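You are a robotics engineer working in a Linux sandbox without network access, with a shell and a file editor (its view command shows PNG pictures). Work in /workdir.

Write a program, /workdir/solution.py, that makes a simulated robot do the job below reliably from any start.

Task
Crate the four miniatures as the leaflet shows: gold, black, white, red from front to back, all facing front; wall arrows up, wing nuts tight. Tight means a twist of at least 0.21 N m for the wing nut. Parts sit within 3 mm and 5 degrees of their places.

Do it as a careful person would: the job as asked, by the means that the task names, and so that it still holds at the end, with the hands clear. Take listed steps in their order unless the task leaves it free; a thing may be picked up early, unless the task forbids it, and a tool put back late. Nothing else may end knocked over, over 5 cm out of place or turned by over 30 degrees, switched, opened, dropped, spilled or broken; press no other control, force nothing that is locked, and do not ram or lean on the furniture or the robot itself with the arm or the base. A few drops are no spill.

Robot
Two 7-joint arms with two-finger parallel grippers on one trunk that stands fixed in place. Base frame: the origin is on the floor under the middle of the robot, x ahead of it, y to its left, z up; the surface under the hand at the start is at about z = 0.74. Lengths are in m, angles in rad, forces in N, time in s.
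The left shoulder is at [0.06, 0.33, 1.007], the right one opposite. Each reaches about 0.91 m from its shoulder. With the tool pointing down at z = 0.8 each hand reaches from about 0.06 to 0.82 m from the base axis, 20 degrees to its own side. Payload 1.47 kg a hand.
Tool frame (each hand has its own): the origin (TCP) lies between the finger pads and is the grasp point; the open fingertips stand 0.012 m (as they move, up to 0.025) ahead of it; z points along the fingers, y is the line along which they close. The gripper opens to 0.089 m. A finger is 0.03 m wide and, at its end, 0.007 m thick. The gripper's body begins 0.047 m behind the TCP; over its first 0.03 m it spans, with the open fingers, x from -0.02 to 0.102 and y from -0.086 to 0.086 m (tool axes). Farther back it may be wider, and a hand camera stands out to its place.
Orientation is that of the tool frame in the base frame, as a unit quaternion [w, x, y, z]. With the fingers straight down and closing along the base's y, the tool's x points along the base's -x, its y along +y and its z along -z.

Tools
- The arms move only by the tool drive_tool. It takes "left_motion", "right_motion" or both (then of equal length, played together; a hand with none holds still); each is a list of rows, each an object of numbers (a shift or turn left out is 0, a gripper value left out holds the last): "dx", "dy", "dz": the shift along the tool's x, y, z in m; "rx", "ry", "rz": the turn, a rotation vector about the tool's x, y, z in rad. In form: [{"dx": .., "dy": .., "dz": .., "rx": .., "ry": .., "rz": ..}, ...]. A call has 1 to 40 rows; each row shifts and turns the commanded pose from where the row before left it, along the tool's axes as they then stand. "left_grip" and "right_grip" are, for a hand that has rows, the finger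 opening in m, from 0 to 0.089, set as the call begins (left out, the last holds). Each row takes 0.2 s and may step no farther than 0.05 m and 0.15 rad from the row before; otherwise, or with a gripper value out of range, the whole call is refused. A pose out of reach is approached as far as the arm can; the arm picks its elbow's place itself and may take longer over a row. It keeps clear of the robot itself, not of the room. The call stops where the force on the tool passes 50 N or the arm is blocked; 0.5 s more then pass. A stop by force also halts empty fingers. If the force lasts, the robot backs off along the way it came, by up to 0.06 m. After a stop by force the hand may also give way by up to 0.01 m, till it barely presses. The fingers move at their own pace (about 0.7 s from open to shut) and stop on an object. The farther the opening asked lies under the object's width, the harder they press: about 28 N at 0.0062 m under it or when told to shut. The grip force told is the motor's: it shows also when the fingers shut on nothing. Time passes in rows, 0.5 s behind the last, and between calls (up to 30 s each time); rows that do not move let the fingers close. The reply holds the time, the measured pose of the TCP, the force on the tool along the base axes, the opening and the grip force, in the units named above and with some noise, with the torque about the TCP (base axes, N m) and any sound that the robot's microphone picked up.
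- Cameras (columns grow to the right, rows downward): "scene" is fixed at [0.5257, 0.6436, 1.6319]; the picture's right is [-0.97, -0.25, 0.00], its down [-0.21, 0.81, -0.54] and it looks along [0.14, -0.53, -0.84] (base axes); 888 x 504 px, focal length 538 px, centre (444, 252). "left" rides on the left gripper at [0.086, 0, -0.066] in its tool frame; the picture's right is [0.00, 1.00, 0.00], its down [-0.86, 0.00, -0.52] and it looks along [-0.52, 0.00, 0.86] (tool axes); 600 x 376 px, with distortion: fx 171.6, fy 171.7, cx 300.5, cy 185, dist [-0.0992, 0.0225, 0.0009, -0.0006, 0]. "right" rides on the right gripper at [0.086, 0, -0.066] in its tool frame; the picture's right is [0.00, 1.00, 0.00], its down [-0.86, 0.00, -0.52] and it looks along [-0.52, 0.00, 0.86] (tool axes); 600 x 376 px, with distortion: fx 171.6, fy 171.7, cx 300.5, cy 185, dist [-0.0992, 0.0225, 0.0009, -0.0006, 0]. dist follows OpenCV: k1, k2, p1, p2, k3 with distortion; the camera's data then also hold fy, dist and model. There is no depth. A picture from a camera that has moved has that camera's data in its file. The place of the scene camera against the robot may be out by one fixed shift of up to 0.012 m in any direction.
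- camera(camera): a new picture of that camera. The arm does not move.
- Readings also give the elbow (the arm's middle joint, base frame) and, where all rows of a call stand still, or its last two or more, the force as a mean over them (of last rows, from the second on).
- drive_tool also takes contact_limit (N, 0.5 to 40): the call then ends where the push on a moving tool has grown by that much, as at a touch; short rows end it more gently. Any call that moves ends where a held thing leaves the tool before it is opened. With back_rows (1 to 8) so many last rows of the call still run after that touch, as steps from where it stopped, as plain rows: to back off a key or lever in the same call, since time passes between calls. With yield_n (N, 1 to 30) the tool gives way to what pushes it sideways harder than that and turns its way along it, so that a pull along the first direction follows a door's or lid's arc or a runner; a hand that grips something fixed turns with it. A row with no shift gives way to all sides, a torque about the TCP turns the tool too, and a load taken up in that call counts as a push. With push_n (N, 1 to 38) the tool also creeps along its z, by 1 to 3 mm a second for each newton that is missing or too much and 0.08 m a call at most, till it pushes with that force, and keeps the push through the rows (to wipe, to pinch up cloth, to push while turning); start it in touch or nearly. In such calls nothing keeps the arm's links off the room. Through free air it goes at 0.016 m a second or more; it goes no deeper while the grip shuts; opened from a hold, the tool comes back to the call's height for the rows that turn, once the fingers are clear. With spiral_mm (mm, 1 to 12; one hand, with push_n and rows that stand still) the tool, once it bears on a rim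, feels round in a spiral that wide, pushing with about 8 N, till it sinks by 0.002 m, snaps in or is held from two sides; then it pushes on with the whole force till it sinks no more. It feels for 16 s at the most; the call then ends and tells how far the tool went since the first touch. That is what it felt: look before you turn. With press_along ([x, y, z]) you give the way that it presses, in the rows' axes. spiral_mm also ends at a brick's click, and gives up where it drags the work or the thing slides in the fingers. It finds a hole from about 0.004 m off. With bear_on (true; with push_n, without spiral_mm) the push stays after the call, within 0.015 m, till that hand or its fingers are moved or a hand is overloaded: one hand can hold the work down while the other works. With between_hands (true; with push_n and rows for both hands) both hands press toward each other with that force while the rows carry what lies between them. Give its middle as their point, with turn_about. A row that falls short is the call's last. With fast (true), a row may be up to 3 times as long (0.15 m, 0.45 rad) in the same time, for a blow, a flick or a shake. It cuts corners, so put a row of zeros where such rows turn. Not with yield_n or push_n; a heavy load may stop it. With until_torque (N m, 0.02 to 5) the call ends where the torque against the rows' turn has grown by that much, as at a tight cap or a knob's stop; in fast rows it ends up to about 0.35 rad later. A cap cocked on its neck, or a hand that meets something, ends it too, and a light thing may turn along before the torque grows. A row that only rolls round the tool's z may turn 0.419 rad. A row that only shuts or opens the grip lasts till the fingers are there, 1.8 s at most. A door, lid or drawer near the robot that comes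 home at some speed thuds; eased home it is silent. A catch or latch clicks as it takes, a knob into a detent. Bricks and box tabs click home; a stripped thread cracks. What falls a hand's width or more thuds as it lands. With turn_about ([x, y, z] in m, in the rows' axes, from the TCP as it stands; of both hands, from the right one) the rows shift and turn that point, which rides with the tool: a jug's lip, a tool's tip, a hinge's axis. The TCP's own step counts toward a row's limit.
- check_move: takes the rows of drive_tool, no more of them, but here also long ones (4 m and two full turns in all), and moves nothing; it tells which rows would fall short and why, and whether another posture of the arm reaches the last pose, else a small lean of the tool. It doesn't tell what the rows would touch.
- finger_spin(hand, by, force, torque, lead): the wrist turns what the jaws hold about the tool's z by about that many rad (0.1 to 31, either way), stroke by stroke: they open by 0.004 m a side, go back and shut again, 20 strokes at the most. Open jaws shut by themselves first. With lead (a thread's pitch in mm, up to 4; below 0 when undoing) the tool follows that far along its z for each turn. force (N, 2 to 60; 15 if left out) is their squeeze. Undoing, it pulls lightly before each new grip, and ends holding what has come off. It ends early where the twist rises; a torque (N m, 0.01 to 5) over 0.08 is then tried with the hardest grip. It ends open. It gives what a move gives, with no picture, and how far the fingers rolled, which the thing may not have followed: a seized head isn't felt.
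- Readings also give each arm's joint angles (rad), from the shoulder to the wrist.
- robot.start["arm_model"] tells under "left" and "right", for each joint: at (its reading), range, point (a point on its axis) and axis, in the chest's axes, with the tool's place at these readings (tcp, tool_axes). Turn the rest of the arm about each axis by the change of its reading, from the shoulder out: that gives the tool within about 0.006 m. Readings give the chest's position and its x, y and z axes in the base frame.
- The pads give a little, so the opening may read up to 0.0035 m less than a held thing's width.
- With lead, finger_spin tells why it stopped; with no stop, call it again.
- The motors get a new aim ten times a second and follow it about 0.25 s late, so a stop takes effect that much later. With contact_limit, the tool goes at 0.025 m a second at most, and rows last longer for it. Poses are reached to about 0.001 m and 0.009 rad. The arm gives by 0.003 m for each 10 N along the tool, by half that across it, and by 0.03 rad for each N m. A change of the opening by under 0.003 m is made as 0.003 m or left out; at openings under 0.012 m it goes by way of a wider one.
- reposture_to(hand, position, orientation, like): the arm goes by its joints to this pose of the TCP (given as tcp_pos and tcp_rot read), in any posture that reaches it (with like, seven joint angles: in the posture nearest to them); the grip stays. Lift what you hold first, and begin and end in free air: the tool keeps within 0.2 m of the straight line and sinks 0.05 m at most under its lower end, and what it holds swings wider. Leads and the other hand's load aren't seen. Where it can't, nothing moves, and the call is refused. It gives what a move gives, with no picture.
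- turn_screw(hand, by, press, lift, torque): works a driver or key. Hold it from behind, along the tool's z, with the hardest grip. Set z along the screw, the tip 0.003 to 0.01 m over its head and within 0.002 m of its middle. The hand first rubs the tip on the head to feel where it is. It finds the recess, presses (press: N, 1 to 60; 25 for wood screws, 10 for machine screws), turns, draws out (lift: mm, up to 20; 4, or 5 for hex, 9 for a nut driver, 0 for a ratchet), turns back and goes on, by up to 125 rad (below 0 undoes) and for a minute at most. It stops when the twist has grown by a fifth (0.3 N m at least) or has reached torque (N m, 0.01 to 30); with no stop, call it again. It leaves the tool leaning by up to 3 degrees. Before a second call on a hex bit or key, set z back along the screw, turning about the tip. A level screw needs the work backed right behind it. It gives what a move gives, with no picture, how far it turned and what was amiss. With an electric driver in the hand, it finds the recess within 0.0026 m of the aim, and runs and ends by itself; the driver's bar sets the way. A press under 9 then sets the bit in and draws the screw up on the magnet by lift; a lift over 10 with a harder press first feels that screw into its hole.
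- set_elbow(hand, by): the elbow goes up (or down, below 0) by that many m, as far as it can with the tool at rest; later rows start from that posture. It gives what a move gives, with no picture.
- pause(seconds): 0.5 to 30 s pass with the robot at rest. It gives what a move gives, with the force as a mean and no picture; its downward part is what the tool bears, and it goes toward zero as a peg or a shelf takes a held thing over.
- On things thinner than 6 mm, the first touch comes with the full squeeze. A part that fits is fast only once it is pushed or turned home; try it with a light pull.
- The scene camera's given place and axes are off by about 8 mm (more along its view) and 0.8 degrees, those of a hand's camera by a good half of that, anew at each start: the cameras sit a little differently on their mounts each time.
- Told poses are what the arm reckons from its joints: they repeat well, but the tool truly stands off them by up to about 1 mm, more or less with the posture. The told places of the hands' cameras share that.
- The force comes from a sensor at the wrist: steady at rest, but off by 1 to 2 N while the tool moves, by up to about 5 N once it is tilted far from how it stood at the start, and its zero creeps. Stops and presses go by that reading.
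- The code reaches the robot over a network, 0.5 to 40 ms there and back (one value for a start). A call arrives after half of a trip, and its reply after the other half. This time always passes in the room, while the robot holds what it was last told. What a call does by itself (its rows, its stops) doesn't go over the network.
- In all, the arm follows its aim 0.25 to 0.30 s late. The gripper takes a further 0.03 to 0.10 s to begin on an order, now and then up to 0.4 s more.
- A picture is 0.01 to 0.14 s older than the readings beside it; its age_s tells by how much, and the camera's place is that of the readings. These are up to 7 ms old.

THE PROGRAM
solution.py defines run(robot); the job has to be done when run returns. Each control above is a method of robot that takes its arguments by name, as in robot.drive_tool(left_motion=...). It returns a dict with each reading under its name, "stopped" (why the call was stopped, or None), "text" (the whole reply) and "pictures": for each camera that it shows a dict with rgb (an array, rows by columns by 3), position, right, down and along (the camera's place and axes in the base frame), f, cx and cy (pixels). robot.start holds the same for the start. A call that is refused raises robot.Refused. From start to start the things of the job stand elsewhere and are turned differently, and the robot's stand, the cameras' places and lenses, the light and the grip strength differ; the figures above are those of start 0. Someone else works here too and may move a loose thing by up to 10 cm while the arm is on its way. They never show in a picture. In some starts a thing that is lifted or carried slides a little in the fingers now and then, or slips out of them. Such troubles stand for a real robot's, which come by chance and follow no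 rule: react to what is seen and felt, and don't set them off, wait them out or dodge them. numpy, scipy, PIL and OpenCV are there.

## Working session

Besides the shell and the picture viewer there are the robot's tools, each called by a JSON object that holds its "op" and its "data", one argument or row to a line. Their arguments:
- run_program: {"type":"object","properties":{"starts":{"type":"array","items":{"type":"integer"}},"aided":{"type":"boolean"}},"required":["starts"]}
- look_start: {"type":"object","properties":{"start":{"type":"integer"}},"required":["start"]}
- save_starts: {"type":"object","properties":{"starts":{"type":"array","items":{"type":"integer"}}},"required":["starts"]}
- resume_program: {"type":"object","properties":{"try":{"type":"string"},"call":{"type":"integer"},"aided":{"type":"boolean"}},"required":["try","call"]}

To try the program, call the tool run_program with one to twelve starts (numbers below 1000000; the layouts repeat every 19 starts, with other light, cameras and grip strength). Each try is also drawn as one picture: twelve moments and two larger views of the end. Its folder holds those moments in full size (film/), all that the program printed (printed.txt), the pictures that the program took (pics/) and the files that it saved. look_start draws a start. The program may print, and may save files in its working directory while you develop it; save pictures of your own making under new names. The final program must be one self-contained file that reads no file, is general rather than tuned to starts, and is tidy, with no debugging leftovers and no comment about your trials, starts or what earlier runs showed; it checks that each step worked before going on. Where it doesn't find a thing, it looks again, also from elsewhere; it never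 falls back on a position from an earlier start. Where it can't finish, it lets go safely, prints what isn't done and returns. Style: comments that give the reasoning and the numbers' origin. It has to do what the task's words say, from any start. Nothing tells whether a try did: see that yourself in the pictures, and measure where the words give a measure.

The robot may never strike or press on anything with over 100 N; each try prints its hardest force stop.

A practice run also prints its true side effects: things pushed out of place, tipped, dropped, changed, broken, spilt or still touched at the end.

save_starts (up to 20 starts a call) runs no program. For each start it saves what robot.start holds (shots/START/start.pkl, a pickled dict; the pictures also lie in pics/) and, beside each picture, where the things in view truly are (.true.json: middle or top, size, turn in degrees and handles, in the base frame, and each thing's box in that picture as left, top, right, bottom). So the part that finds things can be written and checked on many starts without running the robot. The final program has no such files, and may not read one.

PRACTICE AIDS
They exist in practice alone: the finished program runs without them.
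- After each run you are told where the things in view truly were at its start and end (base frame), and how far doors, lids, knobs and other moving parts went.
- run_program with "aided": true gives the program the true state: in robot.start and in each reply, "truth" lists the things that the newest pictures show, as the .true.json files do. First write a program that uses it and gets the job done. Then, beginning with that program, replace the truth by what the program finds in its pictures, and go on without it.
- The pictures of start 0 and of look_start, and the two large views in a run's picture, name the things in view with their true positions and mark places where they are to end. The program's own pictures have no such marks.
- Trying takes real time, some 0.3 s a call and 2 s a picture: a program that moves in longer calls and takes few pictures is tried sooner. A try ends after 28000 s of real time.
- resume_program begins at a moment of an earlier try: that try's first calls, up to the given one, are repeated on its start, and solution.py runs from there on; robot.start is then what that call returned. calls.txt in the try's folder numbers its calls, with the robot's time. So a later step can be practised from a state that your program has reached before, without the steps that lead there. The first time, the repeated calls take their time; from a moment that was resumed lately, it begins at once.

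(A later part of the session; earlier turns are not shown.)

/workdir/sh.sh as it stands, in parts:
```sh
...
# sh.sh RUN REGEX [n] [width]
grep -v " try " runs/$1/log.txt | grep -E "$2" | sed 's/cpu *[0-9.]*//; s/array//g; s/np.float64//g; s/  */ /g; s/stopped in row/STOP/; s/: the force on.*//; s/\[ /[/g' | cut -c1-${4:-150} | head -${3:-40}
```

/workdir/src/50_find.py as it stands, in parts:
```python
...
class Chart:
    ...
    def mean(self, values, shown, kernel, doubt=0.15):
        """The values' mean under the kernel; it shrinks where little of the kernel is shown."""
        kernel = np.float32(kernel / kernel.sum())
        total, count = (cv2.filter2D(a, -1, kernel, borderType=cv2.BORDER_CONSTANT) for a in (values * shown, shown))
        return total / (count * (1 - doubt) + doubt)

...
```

```bash
cd /workdir; for d in runs/028_*; do [ -f $d/log.txt ] || continue; echo "== ${d#runs/}"; grep -E "TROUBLE|Error|go failed|HOME|NO ASIDE|fork blocked|feel \(np|REFUSED|ODD" $d/log.txt | sed 's/cpu *[0-9.]*//; s/array//g; s/np.float64//g; s/  */ /g; s/\.[0-9]* / /g; s/the commanded.*//' | cut -c1-130 | head -12; done
```

```text
== 028_start76
 28 ODD POSTURE [ 0 -0 -0 1 0 1 -0.45] [ 0 -0 0 1 0 1 -0.46]
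 737 ODD POSTURE [ 0 0 -0 1 0 1 -1.69] [-0 0 0 1 0 1 -1.68]
1127 ODD POSTURE [ 0 0 0 2 -0 1 1.23] [ 0 0 0 2 -0 1 1.22]
1485 ODD POSTURE [ 0 -0 -0 2 0 0 -1.61] [ 0 -0 0 2 0 0 -1.63]
1792 ODD POSTURE [ 0 -0 -0 2 0 0 -1.61] [ 0 -0 0 2 0 0 -1.63]
2015 TROUBLE the nut is not where it should be None [0.0192, 0.0461]
2237 HOME [-52 2 0 -1 -1 9.21]
2262 HOME [-51 2 0 -1 0 0 ]
2282 HOME [-51 2 0 -1 -2 -6.47]
2303 HOME [-36 3 0 -0 -2 -5 ]
== 028_start77
 274 TROUBLE the batten is not where it should be None [0.0314, 0.0403]
 287 NO ASIDE batten [([441 , 10.41, 752.81])]
 287 NO ASIDE batten [([441 , 10.41, 752.81])]
 358 NO ASIDE batten [([441 , 10.41, 752.81])]
 358 NO ASIDE lid [([ 655.75, -274.55, 761.19])]
 358 NO ASIDE blue comb [([606.48, -49 , 760.17])]
 358 NO ASIDE blue comb [([ 606.49, -107.27, 760.17])]
 410 NO ASIDE batten [([441 , 10.41, 752.81])]
 453 NO ASIDE batten [([441 , 10.41, 752.81])]
 460 ODD POSTURE [ 0 0 -0 2 -0 0 2.85] [-0 0 0 2 -0 0 2.85]
 503 NO ASIDE batten [([441 , 10.41, 752.81])]
 530 ODD POSTURE [ 0 0 0 1 -0 1 -0 ] [ 0 0 0 1 0 1 -0.41]
== 028_start79
 33 ODD POSTURE [ 0 -0 0 2 0 0 -0 ] [ 0 -0 0 2 0 0 -0.19]
 244 ODD POSTURE [ 0 -0 0 2 -0 0 0.93] [ 0 -0 0 2 -0 0 0.94]
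 509 ODD POSTURE [ 0 0 0 1 -0 1 0.39] [0 0 0 1 0 1 0.38]
 806 ODD POSTURE [ 0 0 -0 2 0 1 1.54] [-0 0 0 2 -0 1 1.56]
 821 ODD POSTURE [ 0 0 0 1 -0 1 0.57] [ 0 0 0 1 -0 1 0.57]
 873 ODD POSTURE [ 0 -0 0 2 0 1 0.29] [ 0 -0 -0 2 0 1 0 ]
1072 feel ((0.6204527028081998), (-0.5050133102978573))
1103 ODD POSTURE [-0 -0 -0 2 0 0 -0.44] [-0 -0 0 2 0 0 -0.45]
1105 ODD POSTURE [-0 0 -0 2 0 0 -1.79] [-0 0 0 2 0 0 -1.78]
1110 TROUBLE the nut is not where it should be None [0.0187, 0.032]
1134 ODD POSTURE [-0 0 -0 2 -0 0 1.49] [-0 0 0 2 -0 0 1.53]
1471 ODD POSTURE [ 0 -0 -0 2 0 0 -1.74] [ 0 -0 0 2 0 0 -1.75]
== 028_start81
 358 TROUBLE the batten is not where it should be None [0.0324, 0.0]
1229 feel ((0.5573653674777324), (0.5738848727196183))
1868 ODD POSTURE [ 0 -0 0 2 -0 0 1.14] [ 0 -0 0 2 -0 0 1.16]
2147 TROUBLE the nut has left the fingers stopped in row 39 (right hand): the held thing left the tool; 
2310 feel ((-0.11640002704689012), (0.7914865972987055))
2339 fork blocked [-0 0 40.72] [ 0 -0 2.7] 0
2343 fork blocked [ 0 -0 49.42] [ 0 -0 2.4] 0.5
2348 fork blocked [-0 -0 49.42] [-0 -0 2.9] -0.5
2353 fork blocked [ 0 -0 49.62] [ 0 -0 2.3] 1.0
2358 fork blocked [ 0 -0 49.82] [ 0 -0 2.8] -1.0
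2362 fork blocked [ 0 1 50.02] [ 0 -0 2.4] 1.5
2362 TROUBLE the fingers don't go round the nut stopped in row 3 (right hand): the force on the tool changed by as much as was ask
== 028_start84
 32 ODD POSTURE [ 0 0 0 2 0 0 -1.31] [ 0 0 0 2 0 0 -1.31]
 36 ODD POSTURE [ 0 0 0 2 -0 0 1.08] [ 0 0 0 2 -0 0 1.09]
 193 TROUBLE the black comb is not where it should be None [0.04, 0.0404]
 281 NO ASIDE batten [([275.27, 225.23, 754.52])]
 505 ODD POSTURE [ 0 -0 0 1 0 1 -0.92] [ 0 -0 0 1 0 1 -0.91]
 546 ODD POSTURE [ 0 0 0 1 -0 1 0.49] [0 0 0 1 0 1 0.48]
 852 ODD POSTURE [ 0 -0 0 1 0 1 0.47] [ 0 -0 0 1 -0 1 0.47]
 904 ODD POSTURE [ 0 0 0 1 -0 1 0.46] [ 0 0 -0 1 -0 1 0.47]
1312 TROUBLE the nut doesn't go in None [0.0319, 0.0029]
== 028_start85
 145 TROUBLE the black comb is not where it should be None [0.0399, 0.0]
 198 TROUBLE the black comb is not where it should be None [0.0312, 0.0]
 786 ODD POSTURE [ 0 0 -0 2 -0 0 1.53] [ 0 0 0 2 -0 0 1.54]
 846 ODD POSTURE [-0 -0 -0 1 -0 1 -1 ] [-0 -0 0 1 0 1 -1 ]
1373 ODD POSTURE [ 0 0 0 2 -0 0 1 ] [ 0 0 0 2 -0 0 1.07]
1671 TROUBLE the nut has left the fingers stopped in row 9 (right hand): the held thing left the tool; 
1694 ODD POSTURE [ 0 -0 0 2 -0 0 0.48] [ 0 -0 -0 2 -0 0 0 ]
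1696 ODD POSTURE [ 0 -0 0 2 -0 0 1.35] [ 0 -0 0 2 -0 0 1.35]
1701 ODD POSTURE [ 0 0 0 2 0 0 -1.54] [ 0 0 0 2 0 0 -1.54]
1732 TROUBLE the nut is not where it should be None [0.0319, 0.046]
1760 TROUBLE the nut is not where it should be None [0.0319, 0.046]
== 028_start87
 208 TROUBLE the black comb is not where it should be None [0.0396, 0.0]
 220 ODD POSTURE [ 1 -0 0 2 -0 1 1.74] [ 1 -0 0 2 -0 1 1.74]
 841 ODD POSTURE [ 0 0 0 1 -0 1 -1.06] [ 0 0 0 1 -0 1 -1.07]
1129 ODD POSTURE [ 0 0 0 2 -0 0 2.41] [ 0 0 0 2 -0 0 2 ]
1239 feel ((0.6204527028081998), (-0.5050133102978573))
2484 HOME [-18 1 -1 -2 0 -1.45]
2504 HOME [-13 1 -1 -0 -0 0.94]
2526 HOME [-1 1 0 0 0 4.85]
2548 HOME [-11 1 -0 0 0 -3.29]
== 028_start88
 52 ODD POSTURE [-0 0 -0 2 0 0 -0.81] [-0 0 0 2 0 0 -0.79]
1035 ODD POSTURE [-0 -0 0 2 -0 0 1.88] [ 0 -0 0 2 -0 0 1.88]
1054 ODD POSTURE [-0 0 -0 2 0 0 -2.12] [-0 0 0 2 0 0 -2.12]
1521 TROUBLE the nut doesn't go in None [0.0029, 0.0461]
1573 ODD POSTURE [ 0 0 0 2 -0 0 2 ] [ 0 0 0 2 -0 0 2 ]
2253 ODD POSTURE [ 0 0 0 2 -0 0 2 ] [ 0 0 0 2 -0 0 2 ]
2496 HOME [ 1 1 -1 0 -0 10.92]
2522 HOME [-0 1 -1 -0 0 10.92]
2548 HOME [ 0 0 -1 -1 -0 5.61]
2568 HOME [ 0 0 -1 -0 0 -2.01]
== 028_start91
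 139 TROUBLE the black comb is not where it should be None [0.0396, 0.0]
 150 ODD POSTURE [ 1 -0 0 2 -0 1 1.73] [ 1 -0 0 2 -0 1 1.74]
1142 ODD POSTURE [ 0 0 0 2 -0 0 2.42] [ 0 0 0 2 -0 0 2 ]
1270 ODD POSTURE [ 0 -0 -0 2 0 0 -0.88] [ 0 -0 -0 2 0 0 -0 ]
1564 ODD POSTURE [ 0 -0 -0 2 -0 0 1.48] [ 0 -0 0 2 -0 0 1.47]
1713 feel ((0.5573653674777324), (0.5738848727196183))
2210 TROUBLE the nut has left the fingers stopped in row 8 (right hand): the held thing left the tool; 
2549 HOME [-24 2 -0 -2 -0 -8.19]
2578 HOME [-5 1 -0 -0 -0 -0.54]
2600 HOME [-5 1 -0 -0 -0 -0.14]
2622 HOME [-4 2 -0 0 -0 -1.24]
== 028_start92
 90 ODD POSTURE [ 0 0 -0 2 -0 0 0.23] [ 0 0 0 2 -0 0 0.24]
 103 ODD POSTURE [ 0 -0 0 2 -0 0 0.47] [ 0 -0 0 2 0 0 0.46]
 312 NO ASIDE batten [([446.67, 85.03, 754.77])]
 312 NO ASIDE batten [([498.64, 85.07, 754.77])]
 416 ODD POSTURE [ 0 0 0 2 -1 0 2.86] [ 0 0 0 2 -1 0 2.85]
 612 ODD POSTURE [ 0 0 0 2 -0 0 2.38] [ 0 0 0 2 -0 0 2.37]
 914 ODD POSTURE [ 0 0 -0 1 0 1 -1.79] [-0 0 0 1 0 1 -1.79]
1258 ODD POSTURE [ 0 -0 -0 2 0 0 -1.31] [-0 -0 0 2 0 0 -1.32]
1265 ODD POSTURE [ 0 0 0 2 -0 0 0.34] [ 0 0 0 2 -0 0 0.31]
1269 ODD POSTURE [-0 0 0 2 0 0 -1.68] [ 0 0 0 2 0 0 -1 ]
1731 TROUBLE the nut doesn't go in None [0.0027, 0.0192]
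1859 feel ((-0.7986358206358025), (-0.04669931474206407))
```

```bash
cd /workdir && cat > w.sh <<'E'
#!/bin/bash
# w.sh RUN T0 T1 [width] [exclude]
grep -v " try " runs/$1/log.txt | sed 's/cpu *[0-9.]*//; s/array//g; s/np.float64//g; s/  */ /g; s/stopped in row/STOP/; s/: the force on.*//; s/\[ /[/g; s/the commanded.*//' | awk -v a=$2 -v b=$3 '$1>=a && $1<=b' | grep -vE "${5:-ODD|SAVE}" | cut -c1-${4:-140}
E
chmod +x w.sh; ./w.sh 028_start87 190 228; echo; ./w.sh 028_start91 120 160; echo; ./w.sh 028_start85 125 215; echo; ./w.sh 028_start81 340 375; echo; ./w.sh 028_start77 250 290; grep -h ODD runs/028_*/log.txt | python -c "
import sys,re,numpy as np
D=[]
for l in sys.stdin:
    a,b=[np.array(re.findall(r'-?\d+\.?\d*',x),float) for x in re.findall(r'\[([^\]]*)\]',l)]; D.append(a-b)
print(len(D),np.abs(D).max(0),np.abs(D).mean(0).round(2))"
```

```text
 192.7 crate 0.74 3497 0 [-0.1 0.57 -0.1 2.33 -0.91 0.56] views [24, 25]
 192.7 black comb 0.78 519 [0.62 40.65 21.47 -0.89 3.99 -3135.36]
 192.7 PLACED black comb off 1.0 mm 0.4 deg [585.8 127.34 783.05]
 192.7 MOVE black comb None left cost 0.0 lean 0 open 0.040 0.040 11 10 from [442.84 -48.51 761.54]
 208.9 confirm 0.14 335 [1.3 -0.58 0.21 -0.05 0.14 30.06] views 26
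 208.9 TROUBLE the black comb is not where it should be None [0.0396, 0.0]
 225.7 crate 0.72 5956 0 [0.38 1.09 -0.26 1.61 -1.04 -1.46] views [27, 28, 29, 30, 31]
 225.7 located 0.65 (([504.58, -123.75, 760.57]), ([0. , -0.01, 1. ]))
 225.7 SOUGHT black comb [442.84 -48.51 761.54] (([504.61, -123.86, 747.57]), ([0. , -0.01, 1. ])) [27, 28, 29, 30, 31]
 225.7 stray False
 225.7 MOVE black comb None right cost 0.0 lean 0 open 0.040 0.040 11 10 from [504.58 -123.75 761.54]

 139.8 confirm 0.07 335 [-0.79 0.98 0.07 -0.1 0.03 6.78] views 17
 139.8 TROUBLE the black comb is not where it should be None [0.0396, 0.0]
 154.7 crate 0.69 5987 0 [-0.37 -0.14 0.32 1.04 1.27 -0.52] views [18, 19, 20, 21, 22]
 154.7 located 0.64 (([436.04, -108.66, 761.08]), ([0.01, 0.02, 1. ]))
 154.7 SOUGHT black comb [441.55 -49.61 761.1 ] (([435.94, -108.94, 748.08]), ([0.01, 0.02, 1. ])) [18, 19, 20, 21, 22]
 154.7 stray False
 154.7 MOVE black comb None left cost 0.0 lean 0 open 0.040 0.040 11 10 from [436.04 -108.66 761.1 ]

 145.6 confirm 0.25 337 [-0.91 -3.63 0.09 1.29 -0.08 -11.26] views 17
 145.6 TROUBLE the black comb is not where it should be None [0.0399, 0.0]
 163.8 crate 0.72 6150 0 [-0.09 -0.21 0.02 0.62 0.79 -1.32] views [18, 19, 20, 21, 22]
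 163.8 located 0.65 (([613.17, -86.85, 761.56]), ([-0., -0., 1.]))
 163.8 SOUGHT black comb [542.16 -107.63 761.63] (([613.15, -86.88, 748.56]), ([-0., -0., 1.])) [18, 19, 20, 21, 22]
 163.8 stray False
 163.8 MOVE black comb None left cost 3.6 lean 19 open 0.031 0.040 11 10 from [613.17 -86.85 761.63]
 191.2 confirm 0.81 333 [0.42 0.78 -0.21 -1.64 0.22 3.71] views 23
 196.3 down [0.95 0.28 -2.94 2.07 0.85 0.1 ] [-0.4 0.4 0.7] STOP 6 (left hand)
 198.5 TROUBLE the black comb is not where it should be None [0.0312, 0.0]

 352.9 confirm 0.71 158 [-0.16 0.19 0.11 0.07 -0.05 0.57] views 34
 356.2 down [5.06 0.46 -7.92 2.14 3.98 2.71] [0.6 -0.2 0.6] STOP 13 (left hand)
 358.6 TROUBLE the batten is not where it should be None [0.0324, 0.0]
 373.7 crate 0.63 5776 -6 [0.1 0.47 0.07 2.23 0.34 -2.42] views [35, 36, 37, 38, 39]
 373.7 located 0.66 (([328.6 , 142.8 , 754.73]), ([-0. , 0.03, 1. ]))
 373.7 SOUGHT batten [343.99 192.96 754.78] (([328.75, 142.81, 748.73]), ([-0. , 0.03, 1. ])) [35, 36, 37, 38, 39]
 373.7 stray False
 373.7 PULL 0.0
 373.7 MOVE miniature red left cost 0.0 lean 0 open 0.027 0.027 11 9 from [387.71 269.81 793.77]

 250.7 crate 0.68 3714 0 [0.27 -0.22 0.63 -1.47 0.45 -0.92] views [31, 32]
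 250.7 black comb 0.70 652 [0.5 -39.19 21.74 12.64 1.33 -0.34]
 250.7 PLACED black comb off 0.9 mm 0.7 deg [585.71 46.08 783.64]
 250.7 PULL 0.03
 250.7 ASIDE batten True 0 left cost 0.0 from [447.92 85.7 754.17] to [446.28 -44.14 748.17]
 274.9 confirm 0.42 158 [-0.15 5.76 0.08 -0.08 -0.01 -1.22] views 33
 274.9 TROUBLE the batten is not where it should be None [0.0314, 0.0403]
 287.8 crate 0.64 7769 -6 [-0.06 0.26 -0.15 -0.24 1.45 -4.5 ] views [34, 35, 36, 37, 38]
 287.8 located 0.68 (([441.7 , 10.41, 752.81]), ([0. , -0.12, 0.99]))
 287.8 SOUGHT batten [447.92 85.7 754.17] (([440.97, 10.4 , 746.86]), ([0. , -0.12, 0.99])) [34, 35, 36, 37, 38]
 287.8 stray True
 287.8 PULL 0.03
 287.8 NO ASIDE batten [([441.7 , 10.41, 752.81])]
 287.8 NO ASIDE batten [([441.7 , 10.41, 752.81])]
 287.8 ASIDE batten True 0 right cost 0.0 from [396.13 85.74 754.17] to [386.25 -214.12 748.17]
56 [0.29 0.01 0.29 0.01 0.05 0.01 0.04] [0.2  0.   0.2  0.   0.01 0.   0.01]
```

```bash
cd /workdir && ./w.sh 028_start76 2230 2310 170 "ODD|SAVE|down|lid " | grep -E "HOME|dragged|shut"; ./w.sh 028_start87 2480 2550 170 | grep -E "HOME|dragged"; grep -h "dragged" runs/028_start76/log.txt | head -1 | cut -c1-170; echo; ./w.sh 028_start79 1072 1135 130; echo;  ./w.sh 028_start81 2290 2345 130 "ODD|crate"
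```

```text
2237.8 HOME [-52.84 2.3 0.29 -1.04 -1.63 9.21]
2253.3 shut 20.1 [1.6 -1.4 1.5] 28.1
2256.7 dragged [51.66 1.21 0.77 -0.02 2.2 -5.83] [17.6 0.6 8.7] [-6.7 1.8 1.5] [-0.16 0.05 -0.06] 0.0201 STOP 9 (left hand)
2262.1 HOME [-51.14 2.68 0.73 -1.19 0.42 0.7 ]
2273.2 shut 20.1 [0.1 -1.3 2.2] 27.9
2276.6 dragged [76.08 -4.51 0.34 0.3 2.18 1.21] [15.9 0.3 7.3] [-7.3 1.3 1.5] [-0.16 -0.06 0.05] 0.0201 STOP 8 (left hand)
2282.4 HOME [-51.26 2.98 0.49 -1.27 -2.26 -6.47]
2294.2 shut 20.1 [0. -0.9 0.4] 27.9
2297.7 dragged [98.57 -12.63 1.99 1.4 5.2 13.05] [22. -0.2 11. ] [-5.8 1.3 2. ] [-0.16 0.1 0.03] 0.0201 STOP 9 (left hand)
2303.1 HOME [-36.77 3.09 0.34 -0.14 -2.32 -5.4 ]
2484.2 HOME [-18.01 1.47 -1.99 -2.52 0.3 -1.45]
2499.2 dragged [18.62 -1.94 0.74 1.37 -0.72 2.29] [12.4 0. 6. ] [-15.2 3.2 10.5] [0.17 0.75 -0.09] 0.02 None
2504.9 HOME [-13.36 1.52 -1.21 -0.95 -0.87 0.94]
2521.2 dragged [20.81 -0.68 1.84 -0.41 0.1 -3.54] [15.6 -0.3 7. ] [-15.2 4. 12. ] [0.24 0.85 0.03] 0.02 None
2526.8 HOME [-1.21 1.7 0. 0. 0. 4.85]
2543.6 dragged [5.37 2.45 1.12 0.17 -0.6 -9.13] [2.9 -0.1 0.9] [-8.8 2.1 1.5] [0.15 0.27 0.24] 0.02 None
2548.8 HOME [-11.83 1.2 -0.97 0.53 0.49 -3.29]
 728.1 cpu 77.0    dragged [-60.22  -1.77   0.07  -2.18   0.29   0.38] [-55.3  -0.7   3. ] [7.2 0.  0.6] [-0.02 -0.16  0.02] 0.0048 None

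1072.8 stop [-0.83 0.89 1.74] [-0.1 -0.1 0.6]
1072.8 lowered [-0.83 0.89 1.74] [-0.1 -0.1 0.6] q3 0.13
1072.8 feel ((0.6204527028081998), (-0.5050133102978573))
1073.8 open [0.1 0.2 0.1]
1077.9 crate 0.63 1296 -6 [0.1 -0.26 -1.09 -0.7 -1.64 0.72] views [130, 131]
1077.9 batten 0.79 323 [1.1 -80.4 139.69 58.97 4.09 -3.04]
1077.9 PLACED batten off 1.3 mm 3.4 deg [486.89 -95.47 893.06]
1098.8 closer 0.35 [388.65 -490.43 748.02] -> [387.98 -490.72 745.46] x [0.41 -0.91 -0.05] z [-0.91 -0.41 0.07] [132, 133, 134]
1110.9 closer 0.13 [430.56 -471.03 747.85] -> [430.13 -472.11 745.7 ] x [0.05 -1. -0.02] z [-0.99 -0.05 0.12] [135, 136, 137]
1110.9 TROUBLE the nut is not where it should be None [0.0187, 0.032]
1122.8 crate 0.54 444 -6 [2.74 -1.06 0.43 0.08 -1.45 -27.77] views [138, 139, 140, 141, 142]
1122.8 nut 0.37
1122.8 SOUGHT nut [430.56 -471.03 755.58] (([458.53, -530.72, 744.2 ]), ([-0.17, 0.96, 0.22])) [138, 139, 140, 141, 142]
1122.8 stray False
1134.3 closer 0.34 [456.76 -539.32 746.21] -> [455.77 -537.35 746.28] x [0.96 -0.13 -0.26] z [-0.15 -0.99 -0.04] [143, 144, 145]

2293.8 stop [-0.72 0.81 8.1 ] [0.4 0.3 0.6]
2293.8 lowered [-0.72 0.81 8.1 ] [0.4 0.3 0.6] q3 0.01
2296.5 nut 0.63 187 [-0.14 0.07 -0.23 0.22 107.84 0.24]
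2310.6 stop [-0.19 -0.27 2.93] [-0.5 1.2 0.7]
2310.6 lowered [-0.19 -0.27 2.93] [-0.5 1.2 0.7] q3 0.02
2310.6 feel ((-0.11640002704689012), (0.7914865972987055))
2318.8 started [566.63 6.82 941.95] [-0.6 0.4 3.9] [0.14 0.05 -0.01] 0.0027 None
2320.0 open [0.4 -0.3 1.8]
2339.3 fork blocked [-0.1 0.27 40.72] [0. -0.6 2.7] 0
2343.6 fork blocked [0.4 -0.13 49.42] [0.3 -0.6 2.4] 0.5
```

```bash
cd /workdir && ls runs/028_start85/film | tr '\n' ' '; python -c "
import cv2
a=cv2.imread('runs/028_start85/film.png'); print(a.shape); h=a.shape[0]; cv2.imwrite('v/a.png',a[int(h*0.6):])"
```

```text
00_0s.png 01_37s.png 02_108s.png 03_215s.png 04_307s.png 05_432s.png 06_611s.png 07_838s.png 08_1095s.png 09_1356s.png 10_1610s.png 11_1865s.png (1000, 1280, 3)
```

View /workdir/v/a.png

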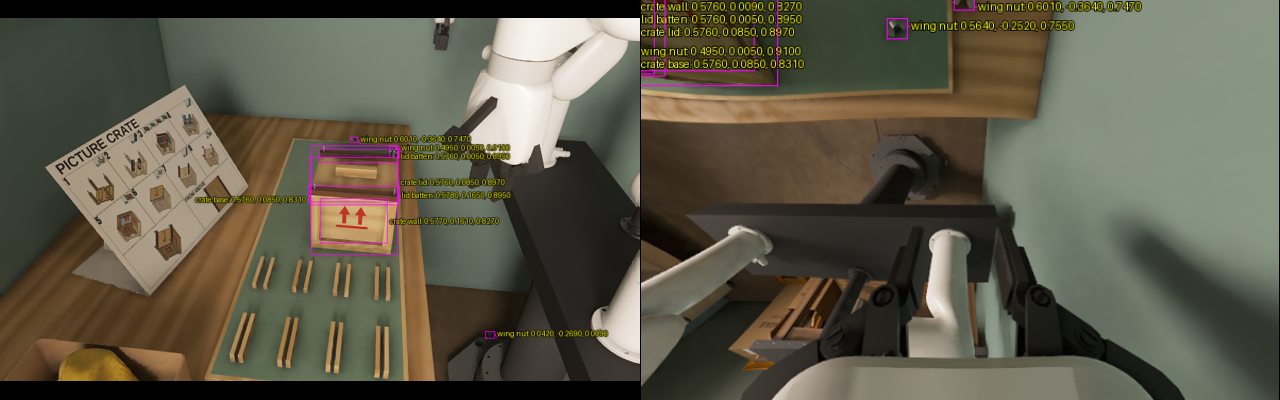

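```bash
cd /workdir && grep -E "MOVE|lifted|shut " runs/028_start88/log.txt | sed 's/cpu *[0-9.]*//' | awk '/MOVE/{k=$3" "$4} /lifted/{print k, $0}' | sed 's/  */ /g' | cut -c1-70 | awk '{printf "%s; ", $0}' | cut -c1-900; echo; grep -n "SAVE step18" runs/028_start76/log.txt | cut -c1-50; awk '$2>2222 && $2<2236' runs/028_start76/calls.txt; ./w.sh 028_start79 1135 1330 150 "ODD|crate|stroke|stop|down|watch" | head -40
```

```text
black comb 142.4 lifted [ 0.1 0.2 -0.1] 0.0166; black comb 205.7 lifted [ 0.1 0.2 -0.1] 0.0166; miniature red 276.1 lifted [ 0. 0.1 -0.7] 0.013; miniature white 334.2 lifted [-0.1 0. -1. ] 0.013; miniature black 398.4 lifted [-0.2 0.1 -1.3] 0.013; miniature gold 462.8 lifted [-0.3 -0.3 -1.1] 0.0133; blue comb 526.8 lifted [ 0.1 0.3 -0.2] 0.0166; blue comb 578.1 lifted [ 0.1 0.1 -0.3] 0.0166; wall None 640.2 lifted [-0.3 0. -0.7] 0.0047; wall None 694.4 lifted [-0.6 0.2 -0.9] 0.0047; wall None 750.8 lifted [-0.2 -0.1 -0.7] 0.0047; wall None 812.3 lifted [-0.3 -0.1 -0.9] 0.0047; lid None 862.1 lifted [ 0. 0.2 -1.3] 0.0202; batten None 915.2 lifted [ 0.2 -0.1 -0.4] 0.018; batten None 972.6 lifted [ 0.3 -0.1 -0.6] 0.018; nut None 1076.3 lifted [ 0. -0.1 -0.3] 0.0029; nut None 1278.6 lifted [-0.1 -0.2 -0.3] 0.0317; nut None 1362.3 lifted [-0.3 0.2 -0.2] 0.0029; nut None 1601.5 lifted [ 0.5 0.

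492:2235.5 cpu254.1 SAVE step18
1141 2222.4 s drive_tool
1142 2223.5 s drive_tool
1143 2224.7 s drive_tool
1144 2225.8 s drive_tool
1145 2226.9 s drive_tool
1146 2228.1 s drive_tool
1147 2229.2 s drive_tool
1148 2230.3 s drive_tool
1149 2231.3 s drive_tool
1150 2232.4 s drive_tool
1151 2235.5 s drive_tool
1146.5 closer 0.40 [362.88 -390.95 756.1 ] -> [361.31 -389.27 755.61] x [0.55 -0.8 0.24] z [-0.83 -0.56 0.03] [146, 147, 148]
1161.0 closer 0.35 [327.98 -320.73 757.85] -> [327.28 -320.55 757.88] x [1. 0.01 -0. ] z [0. -0. 1.] [149, 150, 151]
1161.0 MOVE nut None right cost 0.0 lean 0 open 0.017 0.017 5 5 from [327.28 -320.55 757.51]
1168.6 confirm 0.69 150 [-0.1 0.16 0.02 0.5 0.01 -19.6 ] views 152
1175.1 shut 2.7 [0. 0.2 0.1] 23.0
1177.0 lifted [0.3 0.3 -0.2] 0.0027
1185.0 nut 0.57 182 [0.23 -0. -0.71 0.14 -3.78 0.03]
1189.6 nut 0.85 25 [0.23 -0. -0.71 0.14 -3.78 0.03]
1197.3 lowered [-0.09 -0.27 1.95] [-0.3 0. 0. ] q3 0.03
1197.3 feel (0, 0)
1206.3 started [404.66 -96.19 939.86] [-0.2 0.1 3.1] [-0.05 0.05 0.04] 0.0031 None
1207.3 open [0.3 0.5 0.3]
```

```bash
cd /workdir && ./w.sh 028_start79 1900 2310 150 "ODD|crate|stroke|watch|SAVE" | tail -32; echo; ./w.sh 028_start81 2140 2296 150 "ODD|crate|stroke|watch|SAVE" | tail -22
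```

```text
2002.4 torque 0.37 idle 0.01 steps 14 roll 1.869 [0.1 1.3 0.1] 0.0133
2006.2 TIGHT after 5.70 turns
2009.1 ASIDE nut False 90 right cost 21.0 from [455.77 -537.35 746.31] to [456.57 -235.56 755.31]
2039.0 confirm 0.50 164 [0.09 0.12 0.3 -0.53 32.06 -0.03] views 188
2045.5 down [0.14 0.54 2.31 4.32 1.17 1.55] [0.1 0.4 0.3] None q3 -0.03
2047.1 shut 31.6 [1.6 0.7 2.8] 26.3
2049.2 lifted [-0.2 0.6 0. ] 0.0316
2077.2 stop [0.28 0.6 -0.1 ] [0.3 0. 0.4]
2077.2 lowered [0.28 0.6 -0.1 ] [0.3 0. 0.4] q3 0.03
2078.3 open [-0.1 0.7 0. ]
2097.1 closer 0.31 [447.8 -234.94 755.23] -> [448.87 -235.05 754.48] x [0.13 -0.97 -0.19] z [-0.99 -0.12 -0.06] [189, 190, 191]
2097.1 ASIDE nut True 90 left cost 6.0 from [448.87 -235.05 755.31] to [447.57 -235.56 753.01]
2119.8 confirm 0.54 176 [-0.27 -0.02 1.01 0.39 -45.44 -0.05] views 192
2126.3 down [-0.22 -0.25 1.88 -2. -0.07 -0.4 ] [-1.4 1.1 1.6] None q3 0.04
2127.8 shut 31.3 [-1.5 1.9 4.3] 25.5
2130.0 lifted [-0.9 0.2 0. ] 0.0313
2158.6 TROUBLE the nut has left the fingers STOP 8 (left hand): the held thing left the tool; 
2182.0 nut 0.01
2182.0 SOUGHT nut [450.81 -235.59 759.28] None [193, 194, 195, 196, 197]
2212.3 nut 0.05
2212.3 SOUGHT nut [477.54 -165.55 748.51] None [198, 199, 200, 201, 202]
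2233.9 nut 0.00
2233.9 SOUGHT nut [347.63 -365.61 748.51] None [203, 204, 205, 206, 207]
2251.5 nut 0.00
2251.5 SOUGHT nut [277.47 -15.64 748.51] None [208, 209, 210, 211, 212]
2270.2 nut 0.00
2270.2 SOUGHT nut [477.4 134.45 748.51] None [213, 214, 215, 216, 217]
2295.9 nut 0.00
2295.9 SOUGHT nut [427.31 334.43 748.51] None [218, 219, 220, 221, 222]
2295.9 Traceback (most recent call last):

2192.5 closer 0.44 [426.66 -145.64 757.91] -> [426.65 -145.38 758. ] x [1. 0.09 0. ] z [-0. -0. 1.] [182, 183, 184]
2192.5 MOVE nut None right cost 0.0 lean 0 open 0.017 0.017 5 5 from [426.65 -145.38 757.77]
2199.6 confirm 0.69 151 [-0.11 -0.27 0.01 0.35 0.01 0.48] views 185
2206.0 down [-0.26 0.02 1.27 -4. -0.18 -2.22] [0.5 -0.3 1.3] None q3 0.01
2207.1 shut 2.7 [0.6 -0.4 4.3] 24.7
2209.3 lifted [0.3 0. 0.7] 0.0027
2217.5 nut 0.36 194 [-0.06 0. 0.13 0. -1.82 0. ]
2225.9 nut 0.48 172 [0.65 -0.1 2.86 -0.25 101.83 -0.39]
2239.6 stop [0.6 0.3 4.82] [-0.1 0.3 0.6]
2239.6 lowered [0.6 0.3 4.82] [-0.1 0.3 0.6] q3 -0.00
2242.4 nut 0.48 237 [0.23 0.1 3.18 0.36 105.06 0.55]
2255.9 stop [-0.38 -0.46 4.81] [0.3 0. 0.7]
2255.9 lowered [-0.38 -0.46 4.81] [0.3 0. 0.7] q3 0.00
2258.8 nut 0.48 236 [0.03 0.08 2.08 0.3 105.46 0.26]
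2266.6 stop [-0.11 -0.09 5.59] [-0.2 0.3 0.7]
2266.6 lowered [-0.11 -0.09 5.59] [-0.2 0.3 0.7] q3 0.01
2269.5 nut 0.60 215 [-0.19 0.06 -0.62 0.15 104.06 0.12]
2278.2 stop [0.38 -0.18 8.09] [-0.2 0.4 0.8]
2278.2 lowered [0.38 -0.18 8.09] [-0.2 0.4 0.8] q3 0.01
2280.9 nut 0.61 184 [-0.06 0.04 -0.4 0.15 104.86 0.06]
2293.8 stop [-0.72 0.81 8.1 ] [0.4 0.3 0.6]
2293.8 lowered [-0.72 0.81 8.1 ] [0.4 0.3 0.6] q3 0.01
```

```bash
cd /workdir && for r in "84 1190 1313" "88 1355 1522" "92 1570 1732" "92 1790 1860" "91 1640 1714"; do set -- $r; echo "== $1"; ./w.sh 028_start$1 $2 $3 150 "ODD|crate|stroke|watch|SAVE|lowered" | grep -E " nut 0|stop|shut|feel" | awk '/ nut 0/{printf "[%s n%s x%s z%s r%s] ",$3,$4,$5,$7,$9; next} /stop/{printf "stop%s ",$5; next}{printf "%s %s ",$2,$3}' | tr -d '[]' | cut -c1-520; echo; done; echo; for d in runs/028_*; do grep -hE "  nut 0\.[0-9]+ [0-9]" $d/log.txt | sed 's/.*nut//; s/\[//; s/\]//' | awk '{printf "%s/%d:%.0f,%.0f ",$1,$2,$5,$7}' | cut -c1-200; done
```

```text
== 84
stop10.25 0.71 n32 x-1.54 z-1.96 r116.15 stop5.29 0.87 n14 x-1.54 z-1.96 r116.15 stop12.11 stop12.21 stop12.21 stop12.21 stop12.21 stop12.21 0.72 n24 x-1.54 z-1.96 r116.15 stop12.24 0.73 n54 x-1.65 z0.64 r117.36 stop8.48 0.93 n14 x-1.65 z0.64 r117.36 stop8.12 0.96 n14 x-1.65 z0.64 r117.36 stop8.29 0.86 n14 x-1.65 z0.64 r117.36 stop3.03 0.94 n16 x-1.65 z0.64 r117.36 stop9. 0.94 n14 x-1.65 z0.64 r117.36 stop7.53 

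== 88
shut 3.2 0.66 n102 x-0.53 z1.97 r-100.75 0.75 n53 x-0.3 z0.83 r-98.21 stop9.05 0.76 n53 x-0.13 z0.67 r-97.09 stop8.98 0.76 n53 x-0.16 z1. r-93.86 stop8.51 0.77 n51 x-0.03 z0.88 r-90.89 stop8.91 0.77 n51 x0.05 z1.61 r-89.72 stop9.31 0.78 n52 x0.08 z1.48 r-88.74 stop8.61 0.75 n51 x0.12 z1.08 r-85.82 stop8.81 0.79 n52 x-0.12 z1.49 r-81.87 stop9.03 0.76 n52 x0. z1.45 r-79.88 stop8.35 0.76 n51 x0.03 z1.31 r-78.29 stop8.44 0.80 n52 x-0.21 z1.77 r-75.96 stop8.61 0.78 n51 x-0.32 z1.07 r-75.6 stop8.9 0.77 n51 x-0.11 z1.18 r

== 92
0.82 n20 x-0.78 z0.2 r2.57 stop7.44 0.84 n18 x-0.78 z0.2 r2.57 stop7.71 0.81 n20 x-0.78 z0.2 r2.57 stop6.51 stop6.91 0.82 n20 x-0.78 z0.2 r2.57 stop7.24 0.76 n18 x-0.78 z0.2 r2.57 stop7.73 0.82 n20 x-0.78 z0.2 r2.57 stop7.38 0.74 n18 x-0.78 z0.2 r2.57 stop7.67 0.80 n20 x-0.78 z0.2 r2.57 stop7.32 0.84 n18 x-0.78 z0.2 r2.57 stop6.65 0.69 n16 x-0.78 z0.2 r2.57 stop7.77 0.76 n21 x-0.78 z0.2 r2.57 stop7.36 0.82 n20 x-0.78 z0.2 r2.57 stop7.73 0.79 n20 x-0.78 z0.2 r2.57 stop7.74 

== 92
shut 2.7 0.74 n56 x-0.56 z0.48 r3.99 0.76 n20 x-0.56 z0.48 r3.99 stop8.48 0.81 n16 x-0.56 z0.48 r3.99 stop6.98 0.72 n20 x-0.56 z0.48 r3.99 stop7.39 0.82 n19 x-0.56 z0.48 r3.99 stop1.97 feel ((-0.7986358206358025), 

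== 91
shut 2.8 0.63 n196 x-0.95 z0.83 r5.63 0.65 n194 x-0.51 z1.25 r6.4 stop4.68 0.64 n197 x0.51 z1.41 r5.69 stop6.95 0.65 n187 x0.54 z1.72 r8.05 stop3.65 stop-0.45 feel ((0.5573653674777324), 


0.54/177:-0,-1 0.93/22:-0,-1 0.65/98:3,1 0.74/52:2,2 0.74/54:2,3 0.67/55:1,2 0.71/62:1,-4 0.52/179:0,-4 0.84/21:0,-4 
0.57/182:-1,-4 0.85/25:-1,-4 0.57/194:0,-4 0.69/33:0,-7 0.63/219:-1,-5 0.67/22:-1,-5 
0.40/202:0,-0 0.55/176:1,-3 0.55/191:-0,-4 0.69/71:1,4 0.68/43:-1,5 0.48/222:1,1 0.68/41:1,2 0.36/194:0,-2 0.48/172:3,102 0.48/237:3,105 0.48/236:2,105 0.60/215:-1,104 0.61/184:-0,105 0.63/187:-0,108 
0.38/192:-0,-0 0.61/162:-2,-1 0.64/125:-0,105 0.75/53:-2,106 0.63/141:-3,107 0.77/48:-3,111 0.71/32:-2,116 0.87/14:-2,116 0.72/24:-2,116 0.73/54:1,117 0.93/14:1,117 0.96/14:1,117 0.86/14:1,117 0.94/16
0.57/215:0,-2 0.90/22:0,-2 0.72/26:0,-2 
0.57/196:-0,1 0.72/81:0,106 0.82/67:-1,100 0.68/61:1,7 0.65/193:2,8 0.71/65:-0,3 0.81/30:-0,3 0.78/50:0,6 0.52/192:-0,1 0.58/171:1,2 
0.64/175:-1,-3 0.91/21:-1,-3 0.73/22:-1,-3 0.66/102:2,-101 0.75/53:1,-98 0.76/53:1,-97 0.76/53:1,-94 0.77/51:1,-91 0.77/51:2,-90 0.78/52:1,-89 0.75/51:1,-86 0.79/52:1,-82 0.76/52:1,-80 0.76/51:1,-78 0
0.68/56:-0,-0 0.83/50:-1,1 0.63/196:1,6 0.65/194:1,6 0.64/197:1,6 0.65/187:2,8 0.61/216:0,2 0.68/53:1,1 0.55/188:1,-6 0.58/187:1,-10 
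0.56/196:-1,-2 0.71/31:0,-4 0.72/53:0,3 0.79/20:0,3 0.82/20:0,3 0.84/18:0,3 0.81/20:0,3 0.82/20:0,3 0.76/18:0,3 0.82/20:0,3 0.74/18:0,3 0.80/20:0,3 0.84/18:0,3 0.69/16:0,3 0.76/21:0,3 0.82/20:0,3 0.79
```

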